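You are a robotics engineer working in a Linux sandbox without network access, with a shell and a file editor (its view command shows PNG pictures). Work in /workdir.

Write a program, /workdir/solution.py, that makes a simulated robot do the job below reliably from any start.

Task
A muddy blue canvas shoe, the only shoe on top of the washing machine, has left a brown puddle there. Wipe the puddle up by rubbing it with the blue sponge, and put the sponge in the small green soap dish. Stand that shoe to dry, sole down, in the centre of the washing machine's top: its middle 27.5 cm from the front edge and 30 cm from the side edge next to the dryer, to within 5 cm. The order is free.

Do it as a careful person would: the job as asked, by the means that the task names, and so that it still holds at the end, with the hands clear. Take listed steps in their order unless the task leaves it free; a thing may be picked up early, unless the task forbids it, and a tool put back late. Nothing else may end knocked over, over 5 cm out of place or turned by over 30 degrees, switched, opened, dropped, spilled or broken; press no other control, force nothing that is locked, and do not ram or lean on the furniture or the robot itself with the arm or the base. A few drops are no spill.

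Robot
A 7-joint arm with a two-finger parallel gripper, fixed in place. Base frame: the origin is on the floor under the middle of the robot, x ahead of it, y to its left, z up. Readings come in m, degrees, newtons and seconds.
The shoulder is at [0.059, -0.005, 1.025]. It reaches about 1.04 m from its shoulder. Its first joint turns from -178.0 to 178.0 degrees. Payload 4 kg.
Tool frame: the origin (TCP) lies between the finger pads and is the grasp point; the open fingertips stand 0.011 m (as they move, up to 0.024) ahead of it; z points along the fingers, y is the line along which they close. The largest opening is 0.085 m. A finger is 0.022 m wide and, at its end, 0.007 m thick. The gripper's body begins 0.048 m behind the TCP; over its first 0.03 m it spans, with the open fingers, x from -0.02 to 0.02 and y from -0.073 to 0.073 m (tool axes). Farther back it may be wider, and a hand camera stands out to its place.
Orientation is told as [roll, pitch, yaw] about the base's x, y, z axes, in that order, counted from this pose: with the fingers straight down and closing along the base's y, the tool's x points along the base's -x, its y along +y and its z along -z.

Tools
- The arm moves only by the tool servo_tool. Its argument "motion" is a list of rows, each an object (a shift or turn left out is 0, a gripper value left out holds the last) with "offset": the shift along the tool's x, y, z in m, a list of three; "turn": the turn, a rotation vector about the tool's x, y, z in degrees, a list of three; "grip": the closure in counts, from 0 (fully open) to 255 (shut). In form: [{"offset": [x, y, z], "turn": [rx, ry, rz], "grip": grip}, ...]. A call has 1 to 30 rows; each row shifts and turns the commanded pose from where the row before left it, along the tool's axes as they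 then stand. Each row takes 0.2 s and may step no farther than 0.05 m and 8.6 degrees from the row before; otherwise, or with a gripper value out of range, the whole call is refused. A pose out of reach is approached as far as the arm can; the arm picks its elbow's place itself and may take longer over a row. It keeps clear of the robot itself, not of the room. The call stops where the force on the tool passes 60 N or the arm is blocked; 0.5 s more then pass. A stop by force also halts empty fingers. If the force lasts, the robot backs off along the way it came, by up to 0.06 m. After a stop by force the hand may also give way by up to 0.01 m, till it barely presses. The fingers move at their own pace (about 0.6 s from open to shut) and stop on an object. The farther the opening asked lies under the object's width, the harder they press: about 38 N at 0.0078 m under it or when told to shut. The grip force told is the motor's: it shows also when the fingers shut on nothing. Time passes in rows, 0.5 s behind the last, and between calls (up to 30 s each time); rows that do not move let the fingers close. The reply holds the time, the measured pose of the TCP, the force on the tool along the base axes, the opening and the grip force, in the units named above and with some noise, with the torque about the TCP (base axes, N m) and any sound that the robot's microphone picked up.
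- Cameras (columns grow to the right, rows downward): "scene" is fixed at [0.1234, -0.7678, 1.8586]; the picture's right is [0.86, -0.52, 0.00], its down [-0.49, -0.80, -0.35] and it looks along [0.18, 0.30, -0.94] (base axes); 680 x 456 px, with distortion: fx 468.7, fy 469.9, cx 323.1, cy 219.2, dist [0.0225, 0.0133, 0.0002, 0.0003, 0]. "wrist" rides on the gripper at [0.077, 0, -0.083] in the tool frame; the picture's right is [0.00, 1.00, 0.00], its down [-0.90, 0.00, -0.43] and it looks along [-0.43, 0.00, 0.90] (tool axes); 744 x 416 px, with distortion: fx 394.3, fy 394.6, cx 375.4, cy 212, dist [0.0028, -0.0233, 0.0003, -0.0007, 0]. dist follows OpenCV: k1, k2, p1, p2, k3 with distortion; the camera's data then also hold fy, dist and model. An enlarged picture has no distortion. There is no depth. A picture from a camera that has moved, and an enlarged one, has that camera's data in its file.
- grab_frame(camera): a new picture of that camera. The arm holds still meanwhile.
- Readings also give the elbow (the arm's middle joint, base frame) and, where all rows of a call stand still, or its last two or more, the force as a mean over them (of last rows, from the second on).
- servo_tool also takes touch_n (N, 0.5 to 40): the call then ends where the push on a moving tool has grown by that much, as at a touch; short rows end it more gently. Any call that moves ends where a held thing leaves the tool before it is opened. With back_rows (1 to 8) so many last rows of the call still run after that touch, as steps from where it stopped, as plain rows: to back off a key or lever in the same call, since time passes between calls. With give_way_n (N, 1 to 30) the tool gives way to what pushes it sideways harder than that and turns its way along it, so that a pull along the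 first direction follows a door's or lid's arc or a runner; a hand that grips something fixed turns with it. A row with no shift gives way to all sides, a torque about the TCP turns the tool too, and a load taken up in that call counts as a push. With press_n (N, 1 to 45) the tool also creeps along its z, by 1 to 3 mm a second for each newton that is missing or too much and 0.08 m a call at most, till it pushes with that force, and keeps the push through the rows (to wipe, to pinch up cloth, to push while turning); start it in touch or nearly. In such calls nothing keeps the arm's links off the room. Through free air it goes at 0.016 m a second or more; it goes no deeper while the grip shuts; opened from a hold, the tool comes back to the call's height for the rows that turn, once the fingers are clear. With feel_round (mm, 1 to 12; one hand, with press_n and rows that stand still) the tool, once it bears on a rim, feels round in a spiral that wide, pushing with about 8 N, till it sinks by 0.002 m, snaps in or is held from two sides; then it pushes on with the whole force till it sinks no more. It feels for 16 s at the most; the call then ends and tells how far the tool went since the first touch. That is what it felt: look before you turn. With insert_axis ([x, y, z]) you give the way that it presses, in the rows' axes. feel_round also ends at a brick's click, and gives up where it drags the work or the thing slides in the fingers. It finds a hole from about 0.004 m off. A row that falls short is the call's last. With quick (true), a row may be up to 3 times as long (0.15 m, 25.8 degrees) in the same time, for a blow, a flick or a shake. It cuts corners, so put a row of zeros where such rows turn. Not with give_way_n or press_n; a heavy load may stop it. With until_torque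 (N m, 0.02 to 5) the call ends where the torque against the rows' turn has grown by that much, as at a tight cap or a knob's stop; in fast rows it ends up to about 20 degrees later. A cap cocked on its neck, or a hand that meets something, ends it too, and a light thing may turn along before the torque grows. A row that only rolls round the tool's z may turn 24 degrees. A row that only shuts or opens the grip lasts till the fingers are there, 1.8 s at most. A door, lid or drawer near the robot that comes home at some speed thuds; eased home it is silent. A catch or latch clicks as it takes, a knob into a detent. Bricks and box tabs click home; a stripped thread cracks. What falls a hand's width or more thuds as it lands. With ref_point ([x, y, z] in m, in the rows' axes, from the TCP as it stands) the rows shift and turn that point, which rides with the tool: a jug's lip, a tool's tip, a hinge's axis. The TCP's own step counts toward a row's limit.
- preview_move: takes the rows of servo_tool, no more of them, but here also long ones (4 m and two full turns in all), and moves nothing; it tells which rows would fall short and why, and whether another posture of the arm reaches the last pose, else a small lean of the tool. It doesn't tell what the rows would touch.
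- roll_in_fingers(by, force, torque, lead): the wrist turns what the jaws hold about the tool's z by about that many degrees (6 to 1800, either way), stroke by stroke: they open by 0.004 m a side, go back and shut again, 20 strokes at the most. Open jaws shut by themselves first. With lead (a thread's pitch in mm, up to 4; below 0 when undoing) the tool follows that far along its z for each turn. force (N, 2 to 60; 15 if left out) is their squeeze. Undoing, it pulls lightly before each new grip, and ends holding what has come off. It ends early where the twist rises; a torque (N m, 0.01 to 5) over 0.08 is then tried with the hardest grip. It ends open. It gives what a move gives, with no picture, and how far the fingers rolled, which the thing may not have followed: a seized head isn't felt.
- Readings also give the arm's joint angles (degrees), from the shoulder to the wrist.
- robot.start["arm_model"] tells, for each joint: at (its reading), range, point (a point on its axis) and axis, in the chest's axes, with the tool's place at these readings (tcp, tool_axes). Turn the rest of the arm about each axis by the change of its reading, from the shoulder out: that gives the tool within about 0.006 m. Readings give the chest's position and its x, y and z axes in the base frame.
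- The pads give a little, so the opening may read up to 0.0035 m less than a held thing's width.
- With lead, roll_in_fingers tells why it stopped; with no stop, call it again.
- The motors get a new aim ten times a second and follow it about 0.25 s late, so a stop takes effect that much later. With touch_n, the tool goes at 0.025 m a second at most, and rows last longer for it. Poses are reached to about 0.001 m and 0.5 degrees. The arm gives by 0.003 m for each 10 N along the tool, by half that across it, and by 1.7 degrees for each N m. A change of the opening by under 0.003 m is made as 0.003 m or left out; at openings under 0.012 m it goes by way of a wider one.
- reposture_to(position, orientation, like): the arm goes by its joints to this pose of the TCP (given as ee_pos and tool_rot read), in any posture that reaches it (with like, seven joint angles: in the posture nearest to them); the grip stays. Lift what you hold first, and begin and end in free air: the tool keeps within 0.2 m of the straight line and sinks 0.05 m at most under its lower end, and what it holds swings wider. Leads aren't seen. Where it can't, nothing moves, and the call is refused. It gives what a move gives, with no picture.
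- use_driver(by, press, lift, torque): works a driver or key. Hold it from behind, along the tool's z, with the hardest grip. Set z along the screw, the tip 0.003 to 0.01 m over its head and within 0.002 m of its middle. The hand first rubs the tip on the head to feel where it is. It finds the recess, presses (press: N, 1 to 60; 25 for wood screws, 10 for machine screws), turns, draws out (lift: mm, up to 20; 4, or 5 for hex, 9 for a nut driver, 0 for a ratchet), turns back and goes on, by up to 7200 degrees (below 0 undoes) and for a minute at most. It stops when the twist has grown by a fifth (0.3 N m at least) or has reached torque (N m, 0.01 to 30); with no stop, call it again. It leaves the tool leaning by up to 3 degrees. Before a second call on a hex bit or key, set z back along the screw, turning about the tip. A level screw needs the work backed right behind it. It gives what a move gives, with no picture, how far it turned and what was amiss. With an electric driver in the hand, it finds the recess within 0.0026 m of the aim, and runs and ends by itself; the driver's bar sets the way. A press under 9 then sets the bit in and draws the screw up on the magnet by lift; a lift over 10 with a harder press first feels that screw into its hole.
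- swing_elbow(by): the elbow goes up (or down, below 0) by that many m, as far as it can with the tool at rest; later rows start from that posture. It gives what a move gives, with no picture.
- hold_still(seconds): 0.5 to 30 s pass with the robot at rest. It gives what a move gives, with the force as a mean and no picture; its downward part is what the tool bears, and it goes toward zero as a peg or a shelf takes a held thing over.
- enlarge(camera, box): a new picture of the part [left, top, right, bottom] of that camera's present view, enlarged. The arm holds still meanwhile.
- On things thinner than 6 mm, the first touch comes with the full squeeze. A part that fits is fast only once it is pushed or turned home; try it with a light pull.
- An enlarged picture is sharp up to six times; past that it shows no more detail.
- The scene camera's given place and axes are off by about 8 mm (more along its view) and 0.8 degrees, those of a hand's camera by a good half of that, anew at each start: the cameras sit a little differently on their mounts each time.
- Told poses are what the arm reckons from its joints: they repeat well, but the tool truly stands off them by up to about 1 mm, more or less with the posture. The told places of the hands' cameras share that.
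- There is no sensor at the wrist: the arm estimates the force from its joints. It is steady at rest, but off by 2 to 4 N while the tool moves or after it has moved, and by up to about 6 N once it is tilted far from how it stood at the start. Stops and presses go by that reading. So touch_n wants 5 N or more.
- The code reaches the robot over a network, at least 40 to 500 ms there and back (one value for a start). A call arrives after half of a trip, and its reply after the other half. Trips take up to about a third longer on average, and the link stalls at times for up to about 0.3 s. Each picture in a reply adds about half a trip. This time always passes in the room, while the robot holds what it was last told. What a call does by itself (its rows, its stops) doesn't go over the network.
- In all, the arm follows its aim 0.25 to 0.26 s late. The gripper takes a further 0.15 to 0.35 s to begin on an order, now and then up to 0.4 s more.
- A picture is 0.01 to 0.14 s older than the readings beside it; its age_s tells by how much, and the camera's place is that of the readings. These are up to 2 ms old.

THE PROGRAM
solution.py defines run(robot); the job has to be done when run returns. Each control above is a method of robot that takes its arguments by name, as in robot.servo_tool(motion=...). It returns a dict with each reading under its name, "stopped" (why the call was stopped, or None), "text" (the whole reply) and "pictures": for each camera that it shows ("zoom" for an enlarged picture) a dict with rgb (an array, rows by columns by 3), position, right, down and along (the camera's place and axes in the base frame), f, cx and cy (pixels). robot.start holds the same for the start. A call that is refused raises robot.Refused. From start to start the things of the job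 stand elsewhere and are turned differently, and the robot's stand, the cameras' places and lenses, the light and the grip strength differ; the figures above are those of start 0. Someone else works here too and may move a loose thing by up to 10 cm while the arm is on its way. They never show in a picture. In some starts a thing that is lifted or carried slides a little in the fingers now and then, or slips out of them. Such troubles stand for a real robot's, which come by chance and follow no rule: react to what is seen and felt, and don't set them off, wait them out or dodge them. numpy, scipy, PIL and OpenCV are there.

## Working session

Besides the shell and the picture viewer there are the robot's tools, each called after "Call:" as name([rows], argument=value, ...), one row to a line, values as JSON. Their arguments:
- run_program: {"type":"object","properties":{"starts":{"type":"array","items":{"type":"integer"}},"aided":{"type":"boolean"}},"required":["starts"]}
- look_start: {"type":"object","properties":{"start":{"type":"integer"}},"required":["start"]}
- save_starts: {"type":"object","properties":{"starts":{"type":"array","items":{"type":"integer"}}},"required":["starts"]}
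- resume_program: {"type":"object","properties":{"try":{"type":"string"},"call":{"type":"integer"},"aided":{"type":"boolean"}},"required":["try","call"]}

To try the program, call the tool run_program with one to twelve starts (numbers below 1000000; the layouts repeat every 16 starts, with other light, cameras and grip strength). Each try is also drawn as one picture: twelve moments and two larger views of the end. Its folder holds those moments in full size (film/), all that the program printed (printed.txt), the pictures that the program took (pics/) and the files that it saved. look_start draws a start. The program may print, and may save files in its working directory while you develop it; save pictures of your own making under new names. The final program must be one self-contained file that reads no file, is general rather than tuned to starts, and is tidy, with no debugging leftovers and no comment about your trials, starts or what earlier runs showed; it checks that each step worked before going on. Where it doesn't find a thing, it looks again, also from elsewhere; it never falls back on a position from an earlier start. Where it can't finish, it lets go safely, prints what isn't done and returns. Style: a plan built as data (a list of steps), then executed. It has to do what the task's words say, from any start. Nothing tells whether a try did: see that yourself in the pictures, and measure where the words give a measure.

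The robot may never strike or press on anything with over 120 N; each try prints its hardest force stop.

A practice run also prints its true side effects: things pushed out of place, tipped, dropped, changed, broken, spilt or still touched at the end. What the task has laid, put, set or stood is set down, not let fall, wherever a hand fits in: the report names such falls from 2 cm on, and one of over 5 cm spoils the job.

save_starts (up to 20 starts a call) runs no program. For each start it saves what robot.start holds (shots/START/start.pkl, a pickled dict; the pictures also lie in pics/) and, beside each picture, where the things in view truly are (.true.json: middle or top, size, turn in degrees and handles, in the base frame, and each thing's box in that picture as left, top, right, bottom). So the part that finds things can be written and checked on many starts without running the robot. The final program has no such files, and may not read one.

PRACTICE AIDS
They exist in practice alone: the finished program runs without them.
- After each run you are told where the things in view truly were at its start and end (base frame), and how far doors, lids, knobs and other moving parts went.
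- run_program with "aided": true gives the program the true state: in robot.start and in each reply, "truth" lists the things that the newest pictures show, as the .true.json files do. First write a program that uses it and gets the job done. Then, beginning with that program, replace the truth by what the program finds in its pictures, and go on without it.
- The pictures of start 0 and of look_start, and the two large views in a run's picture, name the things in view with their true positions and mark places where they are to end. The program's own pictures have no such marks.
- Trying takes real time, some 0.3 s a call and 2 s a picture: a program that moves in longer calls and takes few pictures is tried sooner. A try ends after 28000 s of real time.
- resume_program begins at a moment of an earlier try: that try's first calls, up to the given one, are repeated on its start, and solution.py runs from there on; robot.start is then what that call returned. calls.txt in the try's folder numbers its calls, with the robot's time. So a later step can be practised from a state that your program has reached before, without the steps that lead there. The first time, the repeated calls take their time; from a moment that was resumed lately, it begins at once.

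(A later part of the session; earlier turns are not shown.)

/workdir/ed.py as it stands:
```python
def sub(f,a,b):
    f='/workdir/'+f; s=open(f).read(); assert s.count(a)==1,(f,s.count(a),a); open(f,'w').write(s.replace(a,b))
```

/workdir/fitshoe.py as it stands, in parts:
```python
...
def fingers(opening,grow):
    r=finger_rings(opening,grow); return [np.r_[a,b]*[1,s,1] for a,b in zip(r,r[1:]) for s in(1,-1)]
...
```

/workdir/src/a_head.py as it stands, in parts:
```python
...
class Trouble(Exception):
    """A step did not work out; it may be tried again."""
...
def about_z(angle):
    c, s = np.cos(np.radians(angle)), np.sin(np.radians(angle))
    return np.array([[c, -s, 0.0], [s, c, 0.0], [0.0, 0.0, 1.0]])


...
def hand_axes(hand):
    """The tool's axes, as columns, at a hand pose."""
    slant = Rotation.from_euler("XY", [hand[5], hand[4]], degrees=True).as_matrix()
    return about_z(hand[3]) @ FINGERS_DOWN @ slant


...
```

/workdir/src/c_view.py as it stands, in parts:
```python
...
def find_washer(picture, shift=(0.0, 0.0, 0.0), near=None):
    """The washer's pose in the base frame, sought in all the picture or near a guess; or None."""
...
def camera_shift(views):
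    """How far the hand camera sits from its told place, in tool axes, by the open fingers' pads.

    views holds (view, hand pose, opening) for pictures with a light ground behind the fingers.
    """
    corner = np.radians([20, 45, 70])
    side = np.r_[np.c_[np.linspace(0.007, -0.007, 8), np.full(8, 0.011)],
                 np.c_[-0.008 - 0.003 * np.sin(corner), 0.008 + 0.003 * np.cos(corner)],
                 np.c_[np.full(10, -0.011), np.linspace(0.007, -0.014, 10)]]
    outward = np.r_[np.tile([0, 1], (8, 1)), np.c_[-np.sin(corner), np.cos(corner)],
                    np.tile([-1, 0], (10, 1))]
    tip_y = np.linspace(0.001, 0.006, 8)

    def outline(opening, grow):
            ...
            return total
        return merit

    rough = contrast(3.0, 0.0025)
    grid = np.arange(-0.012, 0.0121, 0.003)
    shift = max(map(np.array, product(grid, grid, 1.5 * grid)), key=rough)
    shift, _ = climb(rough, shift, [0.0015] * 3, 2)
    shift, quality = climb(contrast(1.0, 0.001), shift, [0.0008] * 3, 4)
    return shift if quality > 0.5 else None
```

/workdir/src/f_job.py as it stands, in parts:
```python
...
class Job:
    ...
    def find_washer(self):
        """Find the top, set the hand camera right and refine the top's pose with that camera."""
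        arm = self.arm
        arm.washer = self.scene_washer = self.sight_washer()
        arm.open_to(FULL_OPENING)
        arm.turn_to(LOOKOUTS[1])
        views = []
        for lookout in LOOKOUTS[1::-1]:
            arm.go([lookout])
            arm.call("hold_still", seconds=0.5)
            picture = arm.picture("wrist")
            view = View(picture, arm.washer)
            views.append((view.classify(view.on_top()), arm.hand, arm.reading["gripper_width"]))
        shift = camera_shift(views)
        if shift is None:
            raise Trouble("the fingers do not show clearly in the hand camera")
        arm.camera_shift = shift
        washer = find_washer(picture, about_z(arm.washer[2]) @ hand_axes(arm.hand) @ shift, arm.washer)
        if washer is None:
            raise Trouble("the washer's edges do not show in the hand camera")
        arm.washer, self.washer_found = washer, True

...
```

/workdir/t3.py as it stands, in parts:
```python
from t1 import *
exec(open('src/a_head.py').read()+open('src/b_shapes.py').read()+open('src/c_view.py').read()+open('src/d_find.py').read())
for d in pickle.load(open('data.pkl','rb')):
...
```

View /workdir/pics/m.png

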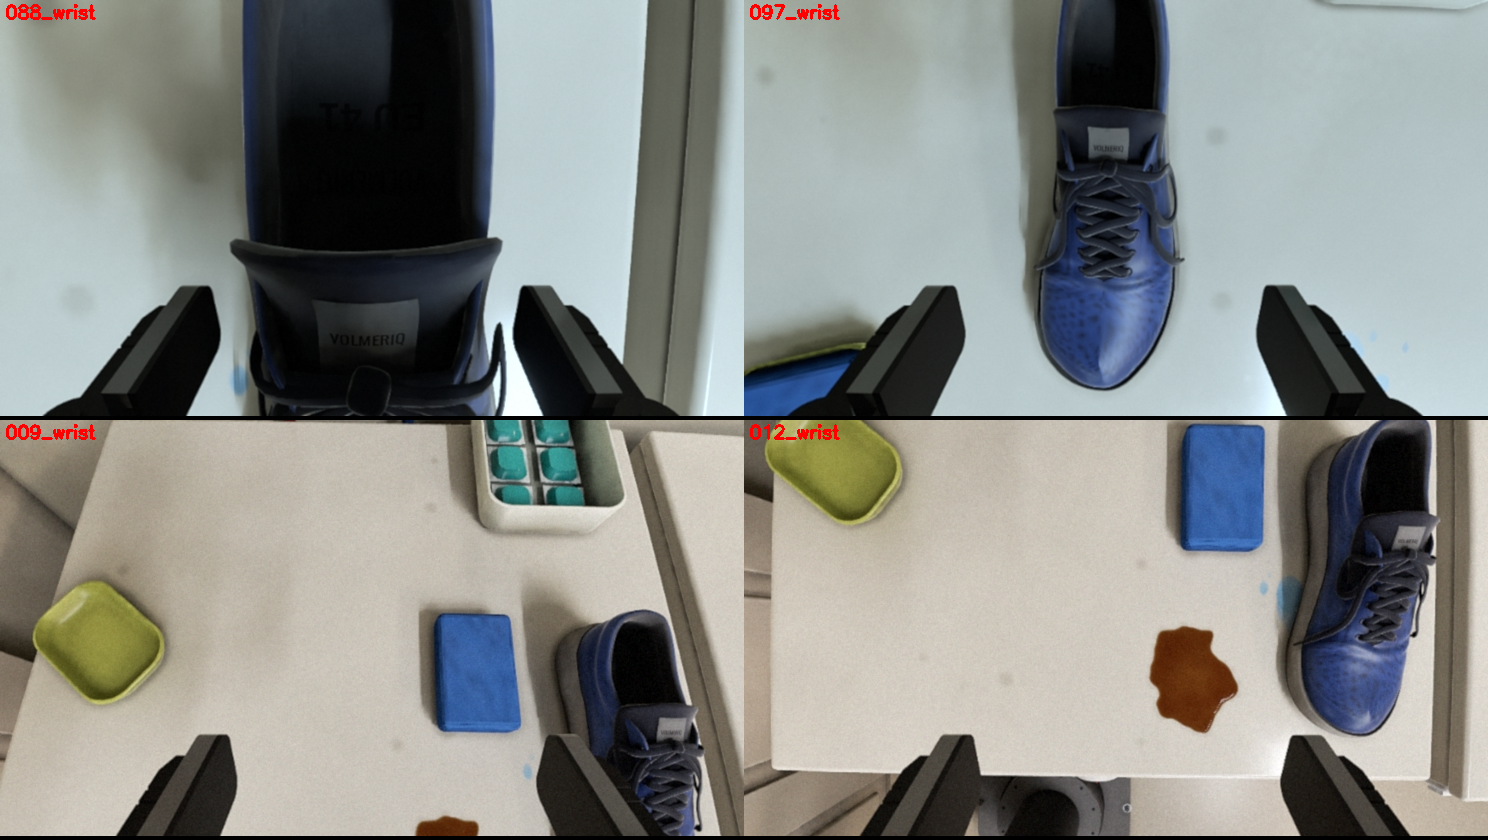

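```bash
cd /workdir && python - <<'EOF'
import glob,re,numpy as np
tops=[];held=[];cm={}
for d in sorted(glob.glob('runs/01[2-7]_*')):
    try: L=open(d+'/log.txt').read().split('\n')
    except: continue
    t=[float(re.search(r'float32\(([-\d.]+)\)',l).group(1)) for l in L if l.strip().startswith('top')]
    if len(t)>=3: tops.append((t[1],t[-1],d))
    for l in L:
        if l.strip().startswith('held'):
            m=re.search(r'\] (\S+) (\S+)',l); held.append((float(m.group(2)),d))
        if l.strip().startswith('cmp'):
            p=l.split(); cm.setdefault(p[1],[]).append((float(p[2]),float(p[3]),d[5:],'OUT' in l))
print('scene',sorted((round(a,2),d) for a,b,d in tops)[:5]); print('wrist',sorted((round(b,2),d) for a,b,d in tops)[:5])
print('held',sorted(held)[:8])
for k,v in cm.items(): print(k,sorted(x for x in v if x[0]>.45)[:14])
EOF
```

```text
scene [(1.23, 'runs/013_start127'), (1.27, 'runs/015_start128'), (1.42, 'runs/017_start302'), (1.49, 'runs/014_start128'), (1.56, 'runs/014_start139')]
wrist [(1.21, 'runs/017_start303'), (1.29, 'runs/013_start121'), (1.3, 'runs/016_start210'), (1.3, 'runs/017_start313'), (1.34, 'runs/012_start114')]
held [(0.0, 'runs/014_start128'), (0.0, 'runs/014_start130'), (0.0, 'runs/014_start130'), (0.0, 'runs/014_start130'), (0.0, 'runs/014_start130'), (0.0, 'runs/014_start130'), (0.51, 'runs/014_start130'), (0.63, 'runs/014_start130')]
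shoe [(0.74, 0.56, '015_start130', False), (0.8, 0.2, '014_start139', False), (0.81, 0.2, '014_start139', False), (0.81, 0.54, '012_start123', False), (0.81, 0.54, '013_start118', False), (0.81, 0.56, '015_start130', False), (0.81, 0.59, '015_start128', False), (0.82, 0.55, '017_start313', False), (0.82, 0.57, '013_start122', False), (0.83, 0.52, '016_start200', False), (0.83, 0.54, '016_start203', False), (0.83, 0.56, '013_start116', False), (0.83, 0.8, '015_start130', False), (0.84, 0.55, '015_start142', False)]
sponge [(0.79, 0.19, '015_start128', False), (0.82, 0.23, '015_start128', False), (0.85, 1.0, '015_start130', False), (0.86, 0.25, '015_start128', False), (0.86, 0.62, '013_start115', False), (0.86, 0.82, '015_start130', False), (0.86, 1.0, '015_start142', False), (0.87, 0.52, '015_start130', False), (0.87, 0.88, '015_start130', False), (0.88, 0.25, '015_start128', False), (0.88, 0.35, '016_start202', False), (0.88, 1.0, '015_start128', False), (0.89, 0.61, '013_start122', False), (0.89, 0.81, '015_start128', False)]
dish [(0.65, 0.15, '015_start128', True), (0.72, 1.0, '014_start139', False), (0.81, 0.41, '013_start122', False), (0.82, 0.15, '017_start207', False), (0.83, 0.18, '015_start128', False), (0.83, 0.22, '015_start128', False), (0.85, 0.16, '017_start309', False), (0.86, 0.18, '015_start130', False), (0.86, 0.2, '015_start130', False), (0.87, 0.2, '015_start130', False), (0.87, 0.2, '016_start201', False), (0.88, 0.23, '012_start117', False), (0.88, 0.24, '013_start118', False), (0.88, 0.29, '016_start202', False)]
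```

```bash
cd /workdir && python - <<'EOF'
from ed import sub
sub('src/c_view.py','''    views holds (view, hand pose, opening) for pictures with a light ground behind the fingers.
''','''    views holds (view, hand pose, opening) for pictures with a light ground behind the fingers.
    Where the pads do not stand out, the told place is kept.
''')
sub('src/c_view.py','return shift if quality > 0.5 else None','return shift if quality > 0.35 else np.zeros(3)')
sub('src/f_job.py','''        shift = camera_shift(views)
        if shift is None:
            raise Trouble("the fingers do not show clearly in the hand camera")
        arm.camera_shift = shift
        washer = find_washer(picture, about_z(arm.washer[2]) @ hand_axes(arm.hand) @ shift, arm.washer)
''','''        arm.camera_shift = camera_shift(views)
        shift = about_z(arm.washer[2]) @ hand_axes(arm.hand) @ arm.camera_shift
        washer = find_washer(picture, shift, arm.washer)
''')
EOF
cat pB.py; cat pA.py; ./build.sh dev pB.py
```

```text
_cnt=Counter()
_bs=Job.best_strokes
def _bs2(self,load):
    p,m=_bs(self,load)
    if _cnt['insp']==0: p=[p[0],(p[0]+p[1])/2]
    return p,m
Job.best_strokes=_bs2
_ip=Job.inspect_puddle
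def _ip2(self,v):
    _cnt['insp']+=1; _ip(self,v)
    if self.load is None and not _cnt['rev']: _cnt['rev']=1; self.stain=self.puddle[:60]
Job.inspect_puddle=_ip2
_fw=find_washer
def find_washer(p,*a):
    _cnt['fw']+=1
    return None if _cnt['fw']==1 else _fw(p,*a)
object.__setattr__(MAKE_ROOM,'done',lambda j: _cnt['aside']>0 and Job.shoe_leaves_room(j))
def _aside(j): _cnt['aside']+=1; Job.move_shoe_aside(j)
object.__setattr__(MAKE_ROOM,'action',_aside)
_tr=Job.travel
def _tr2(self,target,step=0.035):
    if self.load is not None:
        n=self.load.shape.name; _cnt[n]+=1
        if (n,_cnt[n]) in (('sponge',8),('shoe',2)):
            h=self.arm.hand; _tr(self,h+(target-h)*.5,step); _p('== DEV DROP',n); self.arm.open_to(.085); raise Trouble('dev drop')
    _tr(self,target,step)
Job.travel=_tr2

_cnt=Counter()
_bs=Job.best_strokes
def _bs2(self,load):
    p,m=_bs(self,load)
    if _cnt['insp']==0: p=[p[0],(p[0]+p[1])/2]
    return p,m
Job.best_strokes=_bs2
_ip=Job.inspect_puddle
def _ip2(self,v):
    _cnt['insp']+=1; _ip(self,v)
    if self.load is None and not _cnt['rev']: _cnt['rev']=1; self.stain=self.puddle[:60]
Job.inspect_puddle=_ip2
_fw=find_washer
def find_washer(p,*a):
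    _cnt['fw']+=1
    return None if _cnt['fw']==1 else _fw(p,*a)
1360 solution.py
```

Call:
run_program(starts=[128,130,139,142], aided=true)

```text
start 128: the program ran to its end; ended at 319 s after 169 calls; force stops 0; side effects: none; picture: runs/018_start128/film.png
truly, at the start (base frame, m): blue sponge middle [0.262, -0.714, 0.865]; soap dish middle [0.526, -0.597, 0.86], turned 108.0 degrees; canvas shoe middle [0.128, -0.735, 0.897], turned 135.0 degrees; washer top top [0.35, -0.661, 0.85], turned -135.0 degrees; washer program dial middle [0.149, -0.453, 0.776], turned to -0.0 degrees (shut 0.0, open 315.0); washer power button middle [0.045, -0.568, 0.76], slid to -0.0 (shut 0.0, open 0.002); washer start button middle [-0.029, -0.643, 0.76], slid to -0.0 (shut 0.0, open 0.002)
truly, at the end (base frame, m): blue sponge middle [0.523, -0.597, 0.869]; soap dish middle [0.525, -0.598, 0.86], turned 107.0 degrees; canvas shoe middle [0.345, -0.664, 0.897], turned 124.0 degrees; washer program dial middle [0.149, -0.453, 0.776], turned to -0.0 degrees (shut 0.0, open 315.0); washer soap drawer middle [0.341, -0.39, 0.77], slid to 0.0 (shut 0.0, open 0.2); stain remover middle [0.436, -0.756, 1.385], turned -135.0 degrees; stain remover middle [0.491, -0.698, 1.385], turned -134.0 degrees
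truly, parts that move: washer program dial turns from 0 (shut) to 315 (open) degrees: -0 at the start, -0 to -0 on the way, -0 at the end; washer power button slides from 0 (shut) to 2 (open) mm: -0 at the start, -0 to -0 on the way, -0 at the end; washer start button slides from 0 (shut) to 2 (open) mm: -0 at the start, -0 to -0 on the way, -0 at the end; washer soap drawer slides from 0 (shut) to 200 (open) mm: 0 at the start, 0 to 0 on the way, 0 at the end; dryer water tank slides from 0 (shut) to 200 (open) mm: 0 at the start, 0 to 0 on the way, 0 at the end
put the sponge in the soap dish: dev drop
stand the shoe in the centre: the arm fell short of its aim
stand the shoe in the centre: the arm fell short of its aim
stand the shoe in the centre: the arm was stopped: stopped in row 2: the arm was blocked; the commanded pose is now the measured one
done

start 130: the program ran to its end; ended at 353 s after 229 calls; force stops 1, the hardest at 60 N; side effects: soap dish was pushed out of place; picture: runs/018_start130/film.png
truly, at the start (base frame, m): blue sponge middle [0.262, -0.643, 0.865]; soap dish middle [0.511, -0.541, 0.86], turned 29.0 degrees; canvas shoe middle [0.11, -0.674, 0.897], turned 152.0 degrees; washer top top [0.35, -0.59, 0.85], turned -135.0 degrees; laundry door middle [0.426, 0.123, 1.051], slid to 0.89 (shut 0.0, open 0.895); washer soap drawer middle [0.341, -0.319, 0.77], slid to 0.0 (shut 0.0, open 0.2)
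truly, at the end (base frame, m): blue sponge middle [0.449, -0.606, 0.869]; soap dish middle [0.451, -0.607, 0.86], turned 3.0 degrees; canvas shoe middle [0.329, -0.609, 0.897], turned 105.0 degrees; washer program dial middle [0.149, -0.382, 0.776], turned to -0.0 degrees (shut 0.0, open 315.0); washer soap drawer middle [0.341, -0.319, 0.77], slid to 0.0 (shut 0.0, open 0.2); stain remover middle [0.436, -0.685, 1.385], turned -135.0 degrees; stain remover middle [0.491, -0.628, 1.385], turned -134.0 degrees
truly, parts that move: laundry door slides from 0 (shut) to 895 (open) mm: 890 at the start, 890 to 890 on the way, 890 at the end; washer soap drawer slides from 0 (shut) to 200 (open) mm: 0 at the start, 0 to 0 on the way, 0 at the end; washer program dial turns from 0 (shut) to 315 (open) degrees: -0 at the start, -0 to -0 on the way, -0 at the end; dryer water tank slides from 0 (shut) to 200 (open) mm: 0 at the start, 0 to 0 on the way, 0 at the end
put the sponge in the soap dish: dev drop
pick up the sponge: the sponge sits badly in the fingers
stand the shoe in the centre: dev drop
wipe up the puddle: the arm was stopped: stopped in row 3: the held thing left the tool; the commanded pose is now the measured one
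pick up the sponge: the arm fell short of its aim
pick up the sponge: the arm fell short of its aim
wipe up the puddle: the arm was stopped: stopped in row 18: the force on the tool passed its limit at 60 N (the readings are from after the stop); the commanded pose is now the measured one
done

start 139: the program ran to its end; ended at 272 s after 164 calls; force stops 0; side effects: none; picture: runs/018_start139/film.png
truly, at the start (base frame, m): blue sponge middle [0.227, -0.679, 0.865]; soap dish middle [0.328, -0.537, 0.86], turned 71.0 degrees; canvas shoe middle [0.077, -0.713, 0.897], turned 123.0 degrees; washer top top [0.315, -0.626, 0.85], turned -135.0 degrees; washer soap drawer middle [0.306, -0.355, 0.77], slid to 0.0 (shut 0.0, open 0.2); laundry door middle [0.391, 0.087, 1.051], slid to 0.89 (shut 0.0, open 0.895)
truly, at the end (base frame, m): blue sponge middle [0.32, -0.531, 0.869]; soap dish middle [0.319, -0.532, 0.86], turned 80.0 degrees; canvas shoe middle [0.309, -0.636, 0.897], turned 175.0 degrees; washer program dial middle [0.114, -0.418, 0.776], turned to -0.0 degrees (shut 0.0, open 315.0); washer soap drawer middle [0.306, -0.355, 0.77], slid to 0.0 (shut 0.0, open 0.2); stain remover middle [0.401, -0.72, 1.385], turned -135.0 degrees; stain remover middle [0.456, -0.663, 1.385], turned -134.0 degrees
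truly, parts that move: washer soap drawer slides from 0 (shut) to 200 (open) mm: 0 at the start, 0 to 0 on the way, 0 at the end; laundry door slides from 0 (shut) to 895 (open) mm: 890 at the start, 890 to 890 on the way, 890 at the end; washer program dial turns from 0 (shut) to 315 (open) degrees: -0 at the start, -0 to -0 on the way, -0 at the end; dryer water tank slides from 0 (shut) to 200 (open) mm: 0 at the start, 0 to 0 on the way, 0 at the end
put the sponge in the soap dish: dev drop
stand the shoe in the centre: dev drop
done

start 142: the program ran to its end; ended at 252 s after 172 calls; force stops 0; side effects: none; picture: runs/018_start142/film.png
truly, at the start (base frame, m): blue sponge middle [0.227, -0.608, 0.865]; soap dish middle [0.349, -0.31, 0.86], turned 60.0 degrees; canvas shoe middle [0.123, -0.638, 0.897], turned 136.0 degrees; washer top top [0.315, -0.555, 0.85], turned -135.0 degrees; washer power button middle [0.01, -0.462, 0.76], slid to -0.0 (shut 0.0, open 0.002); washer program dial middle [0.114, -0.347, 0.776], turned to -0.0 degrees (shut 0.0, open 315.0); washer start button middle [-0.064, -0.537, 0.76], slid to -0.0 (shut 0.0, open 0.002)
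truly, at the end (base frame, m): blue sponge middle [0.343, -0.29, 0.869]; soap dish middle [0.343, -0.292, 0.86], turned 78.0 degrees; canvas shoe middle [0.318, -0.555, 0.897], turned 128.0 degrees; washer program dial middle [0.114, -0.347, 0.776], turned to -0.0 degrees (shut 0.0, open 315.0); washer soap drawer middle [0.306, -0.284, 0.77], slid to 0.0 (shut 0.0, open 0.2); stain remover middle [0.401, -0.649, 1.385], turned -135.0 degrees; stain remover middle [0.456, -0.592, 1.385], turned -134.0 degrees
truly, parts that move: washer power button slides from 0 (shut) to 2 (open) mm: -0 at the start, -0 to -0 on the way, -0 at the end; washer program dial turns from 0 (shut) to 315 (open) degrees: -0 at the start, -0 to -0 on the way, -0 at the end; washer start button slides from 0 (shut) to 2 (open) mm: -0 at the start, -0 to -0 on the way, -0 at the end; washer soap drawer slides from 0 (shut) to 200 (open) mm: 0 at the start, 0 to 0 on the way, 0 at the end; dryer water tank slides from 0 (shut) to 200 (open) mm: 0 at the start, 0 to 0 on the way, 0 at the end; laundry door slides from 0 (shut) to 895 (open) mm: 890 at the start, 890 to 890 on the way, 890 at the end
put the sponge in the soap dish: dev drop
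stand the shoe in the centre: dev drop
done
```

```bash
cd /workdir && grep -n "DEV DROP" runs/018_start130/log.txt; awk '/DEV DROP sponge/{f=1} f' runs/018_start130/log.txt | grep -v -E "pic wrist|cpu|-- let_go" | cut -c1-215 | sed 's/  */ /g' | head -230
```

```text
114:== DEV DROP sponge
202:== DEV DROP shoe
== DEV DROP sponge
66 move 1 0 t 101.6 [ -0.101 0.033 0.081 116.513 20.271 -4.692] F [-2.3, 0.0, 0.5] w 0.0852 0.2 q [-50, 41, 17, 73, -28, 52, 59] 
== TROUBLE put the sponge in the soap dish Trouble('dev drop')
== pick up the sponge
 -- reach_for
67 move 1 33 t 102.8 [ -0.101 0.033 0.081 116.513 20.271 -4.692] F [-2.3, 0.0, 0.5] w 0.0744 0.1 q [-50, 41, 17, 73, -28, 52, 59] 
68 move 10 t 105.4 [ -0.094 0.005 0.181 116.47 20.374 -4.782] F [-0.6, -0.1, -1.4] w 0.0744 0.0 q [-50, 33, 21, 68, -26, 64, 56] 
 look sponge [ -0.094 0.036 116.276] e(-3,-0,0) dish [ -0.15 0.081 163.715] e(-1,-1,-0) shoe [ 0.217 -0.104 267.557] e(-1,-1,-0)
70 move 2 t 106.8 [ -0.079 0.006 0.133 116.409 20.1 -0.094] F [-1.4, 0.4, 1.1] w 0.0744 0.1 q [-54, 38, 18, 68, -29, 64, 60] 
71 move 1 33 t 107.6 [ -0.08 0.007 0.133 116.409 20.1 -0.094] F [-1.3, 0.6, 1.0] w 0.0744 0.0 q [-54, 38, 18, 68, -29, 64, 60] 
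 look sponge [ -0.094 0.037 117.276] e(-3,1,1) dish [ -0.149 0.081 162.715] e(-0,-1,-1) shoe [ 0.217 -0.104 267.557] e(-1,-1,-0)
73 move 9 t 110.9 [ -0.085 0.02 0.084 117.443 20. 0. ] F [-1.0, -1.4, 1.0] w 0.0744 0.1 q [-54, 42, 17, 70, -31, 59, 62] 
 cmp sponge 0.85 1.0 
75 move 9 t 113.9 [ -0.092 0.032 0.034 117.443 20. 0. ] F [-1.7, 0.6, 0.4] w 0.0744 0.0 q [-54, 46, 15, 71, -32, 53, 63] 
 cmp sponge 0.88 0.88 
77 move 1 126 t 115.5 [ -0.092 0.033 0.036 116.943 20.2 0. ] F [-1.4, 0.5, 2.4] w 0.0449 6.1 q [-54, 46, 15, 72, -32, 53, 63] 
78 move 3 t 116.7 [ -0.092 0.032 0.054 117.009 20. -0.094] F [-1.4, 0.2, -1.7] w 0.0449 4.4 q [-54, 45, 16, 70, -31, 55, 62] 
 held False [-0.0098 -0.0001 0.0395] 0.3 0.94 
80 move 10 t 119.9 [ -0.028 0.036 0.054 116.943 20.1 0. ] F [-0.7, 1.2, -0.3] w 0.0449 5.0 q [-60, 48, 16, 63, -32, 61, 66] 
81 move 6 t 121.7 [ -0.028 0.036 0.037 116.943 20. 0. ] F [-0.3, -0.8, 1.4] w 0.0449 5.3 q [-60, 49, 16, 64, -33, 58, 67] 
82 move 1 33 t 122.8 [ -0.028 0.036 0.037 117.443 20. 0. ] F [-1.2, -0.7, 0.7] w 0.0749 0.1 q [-60, 50, 16, 64, -33, 59, 67] 
83 move 10 t 125.4 [ -0.015 0.012 0.139 116.909 20. -0.094] F [-0.5, -0.1, -1.6] w 0.0749 0.0 q [-62, 42, 17, 60, -30, 70, 64] 
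 cmp dish 0.9 0.66 
 look sponge [ -0.037 0.039 120.768] e(-1,-1,-1) dish [ -0.149 0.081 162.715] e(3,-3,-5) shoe [ 0.217 -0.104 267.557] e(-1,-1,-0)
== TROUBLE pick up the sponge Trouble('the sponge sits badly in the fingers')
== pick up the sponge
 -- reach_for
85 move 1 t 126.5 [ -0.021 0.01 0.133 120.583 20.4 0.375] F [-1.5, -0.2, 0.1] w 0.0749 0.1 q [-63, 43, 16, 60, -30, 71, 67] 
86 move 1 33 t 127.3 [ -0.021 0.01 0.133 120.548 20.4 0.281] F [-1.7, -0.2, -0.1] w 0.0749 0.0 q [-63, 43, 16, 60, -30, 71, 67] 
 cmp dish 0.91 0.6 
 look sponge [ -0.037 0.038 121.268] e(-1,-1,-0) dish [ -0.149 0.081 162.715] e(3,-3,-5) shoe [ 0.217 -0.104 267.557] e(-1,-1,-0)
88 move 9 t 130.5 [ -0.027 0.023 0.084 121.143 20.1 0. ] F [-1.7, -1.2, 1.8] w 0.0749 0.0 q [-62, 46, 15, 62, -31, 65, 69] 
 cmp sponge 0.97 1.0 
90 move 9 t 133.5 [ -0.035 0.033 0.033 121.409 19.8 -0.094] F [-1.4, -0.9, 0.7] w 0.0749 0.1 q [-60, 50, 15, 64, -33, 60, 71] 
 cmp sponge 0.95 0.89 
92 move 1 126 t 135.1 [ -0.034 0.034 0.037 121.341 19.9 -0.282] F [-1.6, -0.7, 2.6] w 0.0444 5.6 q [-60, 50, 15, 64, -33, 60, 71] 
93 move 3 t 136.2 [ -0.035 0.033 0.054 121.409 19.8 -0.094] F [-0.9, 0.6, -1.2] w 0.0439 3.8 q [-60, 49, 16, 63, -32, 62, 70] 
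 held True [-0.0052 0.0011 0.0435] 0.4 0.96 e(-0.5,1.5,1) z -2.0
== put the sponge in the soap dish
95 move 4 t 138.2 [ -0.026 0.074 0.082 110.143 19.8 0. ] F [-1.7, 0.7, -0.5] w 0.0439 4.2 q [-58, 52, 20, 51, -32, 67, 54] 
 held True [-0.0056 0.0011 0.0445] 1.4 0.95 e(0.2,2.1,2) z -2.9
 look dish [ -0.154 0.085 167.263] e(-1,0,-1) shoe [ 0.217 -0.104 267.557] e(-1,-1,-0)
98 move 26 t 144.6 [ -0.147 0.071 0.085 165.745 19.699 -15.013] F [-2.5, 0.0, -0.6] w 0.0439 3.9 q [-58, 47, 3, 60, -26, 60, 104] 
 held True [-0.0059 0.0001 0.0446] 0.4 0.96 e(-0.9,5.3,0) z -1.8
 look dish [ -0.154 0.085 167.263] e(-1,0,-1) shoe [ 0.217 -0.104 267.557] e(-1,-1,-0)
101 move 1 t 146.0 [ -0.147 0.071 0.079 166.612 20.214 -14.966] F [-2.6, 0.5, 0.4] w 0.0439 4.1 q [-58, 48, 2, 60, -26, 60, 105] 
102 move 7 t 147.9 [ -0.147 0.072 0.054 167.145 19.699 -15.013] F [-1.2, -1.0, 0.3] w 0.0439 4.1 q [-58, 49, 4, 62, -27, 58, 107] 
103 move 1 54 t 149.2 [ -0.146 0.072 0.055 167.245 19.699 -15.013] F [-0.9, -0.5, 0.2] w 0.0667 0.1 q [-58, 49, 4, 62, -27, 58, 107] 
104 move 10 t 151.7 [ -0.125 0.046 0.152 167.145 19.699 -15.013] F [0.0, 0.0, -1.1] w 0.0667 0.0 q [-60, 42, 4, 57, -25, 69, 105] 
 look sponge [ -0.153 0.082 166.099] e(-1,-2,1) dish [ -0.153 0.083 167.358] e(-0,-2,0) shoe [ 0.217 -0.104 267.557] e(-1,-1,-0)
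== stand the shoe in the centre
 -- reach_for
106 move 19 t 156.6 [ 0.215 -0.134 0.166 87.478 20.2 0.094] F [-0.1, 0.5, 0.2] w 0.0667 0.0 q [-81, 39, 25, 62, -33, 71, 60] 
107 move 1 0 t 157.8 [ 0.214 -0.134 0.166 87.443 20.2 0. ] F [-0.1, 0.6, 0.1] w 0.0847 0.0 q [-81, 39, 25, 62, -33, 71, 60] 
 look sponge [ -0.153 0.082 166.099] e(-1,-2,1) dish [ -0.153 0.083 167.358] e(-0,-2,0) shoe [ 0.217 -0.104 267.307] e(-1,-1,-1)
109 move 10 t 161.3 [ 0.216 -0.112 0.109 87.578 20.1 0.094] F [-1.9, -0.6, 0.6] w 0.0847 0.1 q [-80, 43, 24, 65, -35, 65, 61] 
 cmp shoe 0.83 0.8 
111 move 10 t 164.6 [ 0.217 -0.092 0.055 86.977 19.7 0.094] F [-1.3, -0.2, 0.8] w 0.0847 0.0 q [-80, 48, 23, 65, -36, 59, 61] 
 cmp shoe 0.87 0.56 
113 move 1 255 t 167.0 [ 0.217 -0.092 0.061 87.138 20.001 -0.564] F [-1.7, 0.5, 7.9] w 0.0379 31.6 q [-79, 47, 24, 66, -37, 60, 62] 
114 move 7 t 169.0 [ 0.217 -0.092 0.078 86.976 19.7 -0.188] F [-1.8, -0.9, -4.1] w 0.0353 29.6 q [-79, 47, 25, 64, -36, 62, 61] 
115 move 11 t 171.8 [ 0.109 -0.039 0.078 87.076 19.7 -0.188] F [-2.9, 0.1, -2.0] w 0.0355 29.8 q [-66, 43, 25, 71, -34, 56, 51] 
== DEV DROP shoe
116 move 1 0 t 173.4 [ 0.109 -0.04 0.078 87.112 20. 0.188] F [-1.3, 0.6, -0.2] w 0.0852 0.1 q [-66, 43, 25, 72, -34, 56, 51] 
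== TROUBLE stand the shoe in the centre Trouble('dev drop')
== stand the shoe in the centre
 -- reach_for
117 move 1 0 t 174.2 [ 0.109 -0.04 0.078 87.112 20. 0.188] F [-1.4, 0.5, -0.2] w 0.0852 0.0 q [-66, 43, 25, 72, -34, 56, 51] 
118 move 12 t 177.2 [ 0.107 -0.081 0.191 87.078 20. 0.094] F [-1.0, -0.5, -1.8] w 0.0852 0.0 q [-67, 33, 27, 67, -30, 69, 48] 
 cmp sponge 0.93 0.26 
 cmp dish 0.91 0.28 
 look sponge [ -0.153 0.082 166.099] e(-1,-2,1) dish [ -0.153 0.083 167.358] e(-0,-2,0) shoe [ 0.1 -0.049 263.698] e(-2,-1,-0)
120 move 2 t 178.6 [ 0.097 -0.078 0.167 83.643 19.9 0. ] F [-0.8, -0.2, 0.1] w 0.0852 0.0 q [-63, 34, 30, 72, -30, 64, 45] 
121 move 1 0 t 179.4 [ 0.097 -0.078 0.167 83.743 19.9 0. ] F [-0.6, -0.3, 0.0] w 0.0852 0.1 q [-63, 34, 30, 72, -30, 64, 45] 
 cmp sponge 0.89 0.15 
 cmp dish 0.85 0.18 
 look sponge [ -0.153 0.082 166.099] e(-1,-2,1) dish [ -0.153 0.083 167.358] e(-0,-2,0) shoe [ 0.1 -0.049 263.198] e(-2,-1,-1)
123 move 11 t 182.9 [ 0.098 -0.058 0.109 83.243 19.9 0. ] F [-2.1, -0.4, 1.6] w 0.0852 0.0 q [-63, 38, 28, 75, -33, 57, 46] 
 cmp shoe 0.84 0.8 
125 move 10 t 186.2 [ 0.102 -0.036 0.054 83.243 19.9 0. ] F [-1.5, 0.0, 0.4] w 0.0852 0.0 q [-64, 44, 26, 75, -35, 51, 48] 
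 cmp shoe 0.75 0.56 
127 move 1 255 t 188.2 [ 0.102 -0.036 0.06 83.067 20.202 -0.751] F [-1.4, 2.0, 8.2] w 0.0396 27.8 q [-63, 43, 26, 75, -35, 51, 47] 
128 move 6 t 190.0 [ 0.101 -0.037 0.077 83.209 20.4 -0.094] F [0.0, -0.2, -4.7] w 0.0355 30.7 q [-64, 42, 26, 74, -34, 53, 47] 
129 move 10 t 192.6 [ 0.002 0.012 0.075 83.243 19.9 0. ] F [-2.3, -1.4, -2.4] w 0.0355 30.9 q [-52, 43, 28, 73, -32, 52, 34] 
130 move 7 t 194.7 [ 0.002 0.013 0.065 83.143 19.9 0. ] F [-1.1, 1.2, -1.0] w 0.0355 30.2 q [-51, 44, 29, 74, -33, 51, 36] stopped in row 7: the force on the tool changed by as much as was asked; the comma
131 move 1 0 t 196.5 [ 0.002 0.012 0.065 83.176 19.8 -0.188] F [-0.2, 0.6, -0.1] w 0.0852 0.0 q [-51, 44, 29, 74, -33, 51, 36] 
132 move 12 t 199.4 [-0.002 -0.028 0.178 83.179 19.8 0.376] F [-1.8, 0.0, -0.8] w 0.0852 0.0 q [-50, 33, 32, 71, -28, 63, 32] 
 look sponge [ -0.151 0.082 164.642] e(1,-1,-1) dish [ -0.154 0.083 -192.939] e(-1,-1,0) shoe [ -0.007 0.002 259.955] e(-2,-2,-1)
== draw back and look the work over
134 move 8 t 202.1 [-0. -0.201 0.249 89.701 25.1 -0.091] F [-0.5, -0.2, -0.5] w 0.0852 0.0 q [-53, 7, 33, 96, -22, 60, 48] 
135 move 1 t 202.9 [-0. -0.2 0.25 90.201 25.1 -0.091] F [-0.7, -0.3, 0.0] w 0.0852 0.0 q [-53, 7, 33, 95, -23, 61, 48] 
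 look sponge None dish None shoe None
137 move 5 t 204.9 [ 0. -0.13 0.24 90.043 44.8 0. ] F [-1.1, -0.2, -0.2] w 0.0852 0.0 q [-59, 8, 28, 107, -53, 41, 75] 
 look sponge [ -0.154 0.082 165.317] e(-2,-2,0) dish [ -0.155 0.079 -195.874] e(-2,-5,-3) shoe [ -0.007 0.001 260.504] e(-1,-2,-0)
 -- inspect_puddle
139 move 7 t 207.6 [-0.001 -0.199 0.25 89.886 25.1 0.091] F [-1.3, 0.6, 0.1] w 0.0852 0.0 q [-53, 7, 33, 96, -23, 61, 48] 
 cmp shoe 0.91 0.49 
 look sponge [ -0.154 0.082 165.317] e(-2,-2,0) dish [ -0.155 0.079 -195.874] e(-2,-5,-3) shoe [ -0.007 0.001 260.504] e(-1,-2,-0)
 stain 0 of 1176
== pick up the sponge
 -- reach_for
141 move 18 t 212.4 [ -0.104 0.058 0.138 165.296 34.983 -6.816] F [-0.6, -0.3, 1.2] w 0.0852 0.0 q [-66, 56, 10, 38, -44, 89, 107] 
142 move 1 33 t 213.6 [ -0.104 0.058 0.138 165.196 34.983 -6.816] F [-0.9, 0.2, 0.6] w 0.0744 0.0 q [-66, 56, 10, 38, -44, 89, 107] 
 look sponge [ -0.151 0.082 165.067] e(1,-2,-0) dish [ -0.153 0.083 -193.124] e(-0,-1,-0) shoe [ -0.007 0.001 260.504] e(-1,-2,-0)
144 move 9 t 217.0 [ -0.126 0.069 0.095 165.06 29.954 -7.117] F [-0.2, -0.3, 0.7] w 0.0744 0.0 q [-62, 56, 12, 44, -41, 81, 107] 
 cmp sponge 0.92 1.0 
146 move 9 t 220.0 [ -0.144 0.077 0.048 165.06 29.954 -7.117] F [-1.4, -0.3, 0.7] w 0.0744 0.0 q [-60, 58, 11, 48, -41, 75, 109] 
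 cmp sponge 0.94 0.89 
148 move 1 126 t 221.6 [ -0.144 0.077 0.049 165.097 30.061 -7.196] F [-1.8, 0.5, 2.2] w 0.042 2.9 q [-60, 58, 11, 48, -41, 75, 109] 
149 move 5 t 223.2 [ -0.143 0.077 0.068 165.294 29.9 -0.26 ] F [-1.0, 0.2, -0.9] w 0.0415 1.1 q [-61, 64, 12, 31, -40, 90, 98] 
 held True [-0.0178 0.0018 0.0476] -1.3 0.97 e(0.3,-0.4,-1) z 2.0
== wipe up the puddle
151 move 18 t 225.2 [ -0.144 0.077 0.103 165.293 30.1 -0.087] F [-1.6, 0.2, -0.6] w 0.0439 0.1 q [-61, 64, 11, 24, -40, 95, 94] stopped in row 3: the held thing left the tool; the commanded pose is now th
== TROUBLE wipe up the puddle Trouble('the arm was stopped: stopped in row 3: the held thing left the tool; the commanded pose is now the measured one')
== pick up the sponge
 -- reach_for
152 move 1 33 t 226.7 [ -0.144 0.077 0.103 165.293 30.1 -0.087] F [-1.6, 0.0, -0.9] w 0.0739 0.1 q [-61, 64, 11, 24, -40, 95, 94] 
153 move 10 t 228.9 [ -0.121 0.069 0.156 165.093 30. -0.26 ] F [-0.4, 0.1, -0.5] w 0.0739 0.1 q [-65, 69, 11, 3, -42, 109, 86] 
== TROUBLE pick up the sponge Trouble('the arm fell short of its aim')
== find the sponge, the dish and the shoe
154 pic scene
 look sponge None dish [ -0.153 0.083 -193.124] e(-1,-7,-2) shoe [ -0.007 0.001 260.504] e(-1,-2,-0)
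155 move 17 t 233.2 [ 0.001 -0.2 0.249 89.929 25.4 0.181] F [-0.1, 0.4, -0.6] w 0.0739 0.1 q [-55, 7, 32, 96, -23, 60, 49] 
 cmp shoe 0.9 0.5 
 look sponge None dish [ -0.153 0.083 -193.124] e(-1,-7,-2) shoe [ -0.007 0.001 260.504] e(-1,-2,-0)
157 pic scene
 look sponge [ -0.143 0.099 172.061] e(3,9,2) dish [ -0.153 0.083 -193.124] e(-1,-7,-2) shoe [ -0.007 0.001 260.504] e(-1,-2,-0)
== pick up the sponge
 -- reach_for
158 move 19 t 238.3 [ -0.107 0.073 0.128 172.348 24.644 -13.688] F [-0.9, 0.3, 0.4] w 0.0739 0.0 q [-62, 53, 9, 42, -35, 80, 112] 
159 move 1 33 t 239.1 [ -0.107 0.073 0.128 172.305 24.654 -13.778] F [-0.5, 0.0, 0.1] w 0.0739 0.0 q [-62, 53, 9, 42, -35, 80, 113] 
 look sponge [ -0.147 0.089 172.061] e(-0,-1,2) dish [ -0.152 0.089 -191.124] e(-0,-1,-0) shoe [ -0.007 0.001 260.504] e(-1,-2,-0)
161 move 9 t 242.5 [ -0.13 0.074 0.083 172.09 20.313 -13.822] F [-1.2, 0.4, 0.5] w 0.0739 0.0 q [-58, 52, 10, 52, -33, 70, 112] 
 cmp sponge 0.9 1.0 
163 move 9 t 245.5 [ -0.143 0.086 0.038 172.247 19.792 -13.771] F [-2.6, 0.7, 5.7] w 0.0761 2.7 q [-56, 55, 10, 53, -33, 65, 113] 
 cmp sponge 0.78 0.87 
165 move 1 126 t 249.1 [ -0.142 0.089 0.047 171.913 19.829 -15.286] F [0.1, -0.9, 3.5] w 0.0437 1.1 q [-56, 54, 11, 54, -34, 64, 114] stopped in row 1: the held thing left the tool; the commanded pose is now 
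166 move 10 t 251.7 [ -0.142 0.088 0.064 171.805 19.705 -1.224] F [0.5, -0.2, 0.0] w 0.0427 0.1 q [-58, 70, 13, 14, -32, 98, 95] 
167 move 1 33 t 253.1 [ -0.143 0.088 0.064 171.872 19.802 -0.753] F [-0.1, 0.0, 1.7] w 0.0749 0.0 q [-58, 72, 13, 10, -32, 100, 94] 
168 move 10 t 254.8 [ -0.131 0.084 0.097 171.739 19.609 -1.696] F [0.1, 0.2, -0.3] w 0.0749 0.0 q [-60, 72, 13, 2, -33, 106, 92] 
== TROUBLE pick up the sponge Trouble('the arm fell short of its aim')
== find the sponge, the dish and the shoe
169 pic scene
 look sponge None dish [ -0.152 0.089 -191.124] e(2,-21,4) shoe [ -0.007 0.001 260.504] e(-1,-2,-0)
170 move 19 t 259.5 [ 0. -0.201 0.25 89.729 25.2 0.181] F [-0.4, -0.6, 0.2] w 0.0749 0.2 q [-54, 7, 31, 95, -22, 61, 48] 
 cmp shoe 0.91 0.49 
 look sponge None dish [ -0.152 0.089 -191.124] e(2,-21,4) shoe [ -0.007 0.001 260.504] e(-1,-2,-0)
172 pic scene
 look sponge [ -0.148 0.116 166.92 ] e(4,9,2) dish [ -0.152 0.089 -191.124] e(2,-21,4) shoe [ -0.007 0.001 260.504] e(-1,-2,-0)
== pick up the sponge
 -- reach_for
173 move 18 t 264.3 [ -0.107 0.085 0.125 167.208 30.047 -13.763] F [-1.1, 0.3, 1.0] w 0.0749 0.0 q [-64, 54, 8, 42, -40, 79, 111] 
174 move 1 33 t 265.1 [ -0.107 0.085 0.124 167.156 30.059 -13.85 ] F [-1.0, 0.2, 1.0] w 0.0749 0.1 q [-64, 54, 8, 42, -40, 79, 111] 
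 look sponge [ -0.152 0.105 163.92 ] e(1,-2,-1) dish [ -0.154 0.109 -195.124] e(-0,-1,-0) shoe [ -0.007 0.001 260.504] e(-1,-2,-0)
176 move 9 t 268.7 [ -0.137 0.088 0.084 164.108 19.825 -14.148] F [-1.2, -0.1, 0.1] w 0.0749 0.1 q [-54, 51, 14, 54, -34, 66, 104] 
 cmp sponge 0.92 1.0 
178 move 9 t 271.7 [ -0.148 0.101 0.034 164.142 19.817 -14.054] F [-1.4, 0.5, 0.9] w 0.0749 0.1 q [-53, 55, 14, 55, -36, 61, 106] 
 cmp sponge 0.94 0.85 
180 move 1 126 t 273.1 [ -0.148 0.101 0.035 163.577 19.954 -14.421] F [-1.5, 0.5, 2.4] w 0.0451 9.0 q [-53, 54, 14, 56, -36, 60, 106] 
181 move 10 t 275.7 [ -0.147 0.101 0.054 163.978 20.2 0.094] F [-0.3, -0.2, 0.9] w 0.0449 7.5 q [-57, 71, 15, 12, -35, 96, 87] 
 held True [-0.0024 0.0061 0.041 ] -6.7 0.95 e(-3.8,-0.4,-7) z -3.4
== wipe up the puddle
183 move 18 t 278.0 [ -0.148 0.099 0.081 163.775 20.1 -0.188] F [-0.1, -0.6, -1.9] w 0.0444 6.3 q [-59, 74, 15, 1, -35, 103, 83] 
184 move 18 t 282.5 [ 0.007 0.08 0.061 126.74 20.808 -1.589] F [-1.4, 0.9, 0.6] w 0.0427 0.1 q [-64, 58, 19, 41, -35, 74, 73] stopped in row 18: the force on the tool passed its limit at 60 N (the readin
== TROUBLE wipe up the puddle Trouble('the arm was stopped: stopped in row 18: the force on the tool passed its limit at 60 N (the readings are from after the stop); the commanded pose is now the measured one')
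== pick up the sponge
 -- reach_for
185 move 1 33 t 283.6 [ 0.008 0.079 0.06 126.808 20.907 -1.401] F [-0.3, 0.3, 0.6] w 0.0749 0.0 q [-64, 58, 18, 41, -36, 74, 73] 
186 move 10 t 286.2 [ 0.023 0.055 0.16 126.742 21.006 -1.307] F [-1.1, -0.5, -1.5] w 0.0749 0.1 q [-67, 54, 18, 32, -34, 87, 69] 
 cmp shoe 0.19 0.58 OUT
 look sponge [ -0.06 0.086 132.402] e(-1,-1,-1) dish [ -0.058 0.086 137.064] e(0,-1,0) shoe None
188 move 3 t 288.0 [ -0.034 0.057 0.145 132.259 24.8 -0.182] F [-0.7, 0.7, 0.1] w 0.0749 0.0 q [-65, 50, 15, 43, -35, 80, 75] 
189 move 1 33 t 288.8 [ -0.033 0.057 0.145 132.159 24.8 -0.182] F [-0.6, 0.9, 0.2] w 0.0749 0.1 q [-65, 50, 15, 43, -35, 80, 75] 
 look sponge [ -0.059 0.085 133.743] e(-0,-2,-0) dish [ -0.059 0.085 137.394] e(-1,-1,0) shoe None
191 move 10 t 292.2 [ -0.044 0.068 0.091 133.743 24.8 0. ] F [-1.0, 0.8, 1.0] w 0.0749 0.0 q [-64, 54, 14, 47, -36, 74, 78] 
 cmp sponge 0.95 1.0 
193 move 9 t 295.3 [ -0.054 0.081 0.042 133.771 25.2 0.271] F [-1.0, -1.0, 0.3] w 0.0749 0.1 q [-62, 57, 15, 49, -38, 70, 80] 
 cmp sponge 0.96 0.89 
195 move 1 126 t 296.8 [ -0.054 0.082 0.045 133.686 25.3 0.09 ] F [-1.5, 0.1, 2.0] w 0.0439 4.0 q [-62, 57, 15, 48, -38, 70, 80] 
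196 move 3 t 298.0 [ -0.054 0.082 0.062 133.771 25.1 0.272] F [-1.4, -0.3, -0.7] w 0.0437 2.9 q [-62, 56, 15, 47, -38, 72, 79] 
 held True [-0.009 0.0006 0.0417] 1.1 0.97 e(0.3,0.4,1) z 3.1
== find the sponge, the dish and the shoe
198 pic scene
 look dish [ -0.059 0.085 137.394] e(1,-2,0) shoe [ 0.035 -0. 236.534] e(8,-2,-3)
== wipe up the puddle
199 move 17 t 302.9 [ 0.022 -0.08 0.131 108.843 25.6 0. ] F [0.0, -0.7, -0.4] w 0.0437 3.4 q [-66, 31, 21, 85, -39, 58, 76] 
200 move 16 t 306.7 [ 0.083 -0.205 0.055 89.1 25.5 -0.09 ] F [-0.6, 0.0, 0.6] w 0.0437 3.4 q [-76, 26, 22, 110, -49, 38, 86] 
 held True [-0.0087 0.0006 0.041 ] -0.2 0.97 e(-0.3,-0.4,0) z 3.9
 look dish [ -0.059 0.085 137.394] e(1,-2,0) shoe [ 0.035 -0. 236.534] e(8,-2,-3)
203 move 1 t 308.1 [ 0.083 -0.206 0.048 90.1 25.6 -0.09 ] F [-0.6, 0.0, 1.2] w 0.0437 3.0 q [-77, 27, 21, 110, -50, 38, 88] 
204 move 5 t 309.7 [ 0.082 -0.205 0.035 90.201 25.3 -0.09 ] F [-2.2, 0.2, 6.4] w 0.0444 5.5 q [-77, 28, 20, 110, -52, 36, 90] 
205 move 26 t 315.5 [ 0.071 -0.207 0.034 90.101 25.1 -0.091] F [-3.8, 2.5, 6.4] w 0.0444 6.2 q [-76, 28, 20, 112, -52, 36, 90] 
206 move 26 t 321.2 [ 0.083 -0.207 0.034 90.101 25.1 -0.091] F [-4.5, 2.0, 6.4] w 0.0444 6.3 q [-77, 28, 20, 110, -52, 36, 90] 
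207 move 3 t 322.4 [ 0.082 -0.205 0.051 90.143 25.1 0. ] F [-1.1, -0.5, -0.9] w 0.0437 3.5 q [-76, 27, 22, 109, -49, 39, 86] 
 held True [-0.0091 0.0006 0.0419] -0.2 0.97 e(0.2,-0.4,0) z 3.1
 -- inspect_puddle
209 move 9 t 325.1 [ 0.203 -0.195 0.081 110.272 25.3 0.271] F [0.2, 1.3, 0.4] w 0.0437 3.4 q [-91, 41, 21, 76, -42, 68, 99] 
 look dish [ -0.059 0.085 137.394] e(1,-2,0) shoe [ 0.035 -0. 236.534] e(8,-2,-3)
 stain 0 of 1176
== put the sponge in the soap dish
211 move 17 t 329.6 [ 0.006 -0.157 0.1 110.129 25.2 0.181] F [-0.9, 0.2, -0.4] w 0.0437 3.6 q [-70, 24, 18, 101, -40, 50, 86] 
212 move 16 t 333.3 [ -0.149 -0. 0.08 110.043 25.5 0. ] F [-2.0, 0.0, 0.7] w 0.0437 3.2 q [-46, 35, 19, 88, -38, 44, 60] 
 held True [-0.0091 0.0006 0.0419] 0.8 0.97 e(0.5,-0.1,1) z 3.2
 look dish [ -0.061 0.086 138.166] e(-1,-2,1) shoe [ 0.035 -0. 236.534] e(8,-2,-3)
215 move 13 t 337.2 [ -0.058 0.076 0.078 137.353 25.306 -5.066] F [-0.8, -0.2, 1.0] w 0.0437 3.4 q [-62, 52, 11, 54, -34, 66, 84] 
 held True [-0.0091 0.0006 0.0419] 0.3 0.97 e(0.1,1.3,0) z 3.3
 look dish [ -0.061 0.086 138.166] e(-1,-2,1) shoe [ 0.035 -0. 236.534] e(8,-2,-3)
218 move 1 t 338.6 [ -0.057 0.077 0.075 137.941 25.091 -4.712] F [-0.8, -0.4, 1.1] w 0.0437 3.2 q [-62, 52, 11, 52, -34, 67, 84] 
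219 move 8 t 340.9 [ -0.057 0.076 0.048 137.81 25.31 -5.156] F [-1.4, -0.2, 2.1] w 0.0437 3.4 q [-63, 53, 10, 56, -35, 62, 86] 
220 move 1 54 t 342.3 [ -0.057 0.076 0.048 137.91 25.31 -5.156] F [-1.4, 0.5, 1.2] w 0.0667 0.0 q [-63, 53, 10, 56, -35, 62, 86] 
221 move 10 t 344.9 [ -0.036 0.047 0.146 137.81 25.31 -5.156] F [-1.1, 0.5, -0.2] w 0.0667 0.0 q [-66, 46, 11, 52, -33, 73, 83] 
 cmp shoe 0.86 0.22 
 look sponge [ -0.06 0.083 137.947] e(-1,-1,0) dish [ -0.06 0.084 137.512] e(-0,-2,-0) shoe [ 0.035 -0. 236.534] e(8,-2,-3)
== draw back and look the work over
223 move 11 t 348.1 [-0.002 -0.2 0.25 89.659 25.1 -0.181] F [-0.9, -0.5, 0.5] w 0.0667 0.0 q [-59, 6, 25, 96, -21, 60, 46] 
224 move 1 t 348.9 [-0.001 -0.2 0.249 90.059 25.1 -0.181] F [-0.4, 0.0, 0.9] w 0.0667 0.1 q [-59, 7, 25, 96, -21, 60, 47] 
 look sponge None dish None shoe None
226 move 5 t 350.8 [ 0.001 -0.13 0.24 90.254 44.7 0.213] F [-1.0, 0.0, 0.4] w 0.0667 0.0 q [-65, 8, 22, 107, -51, 40, 74] 
 look sponge [ -0.061 0.082 139.505] e(-2,-2,2) dish [ -0.061 0.081 137.027] e(-1,-5,-1) shoe [ 0.026 -0.001 239.935] e(-2,-2,-0)
 -- inspect_puddle
228 move 7 t 353.1 [-0.001 -0.2 0.25 89.843 25.1 0. ] F [-0.6, -0.4, -0.1] w 0.0667 0.0 q [-59, 7, 26, 96, -21, 60, 47] 
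 cmp shoe 0.9 0.49 
 look sponge [ -0.061 0.082 139.505] e(-2,-2,2) dish [ -0.061 0.081 137.027] e(-1,-5,-1) shoe [ 0.026 -0.001 239.935] e(-2,-2,-0)
 stain 0 of 1176
== let go
```

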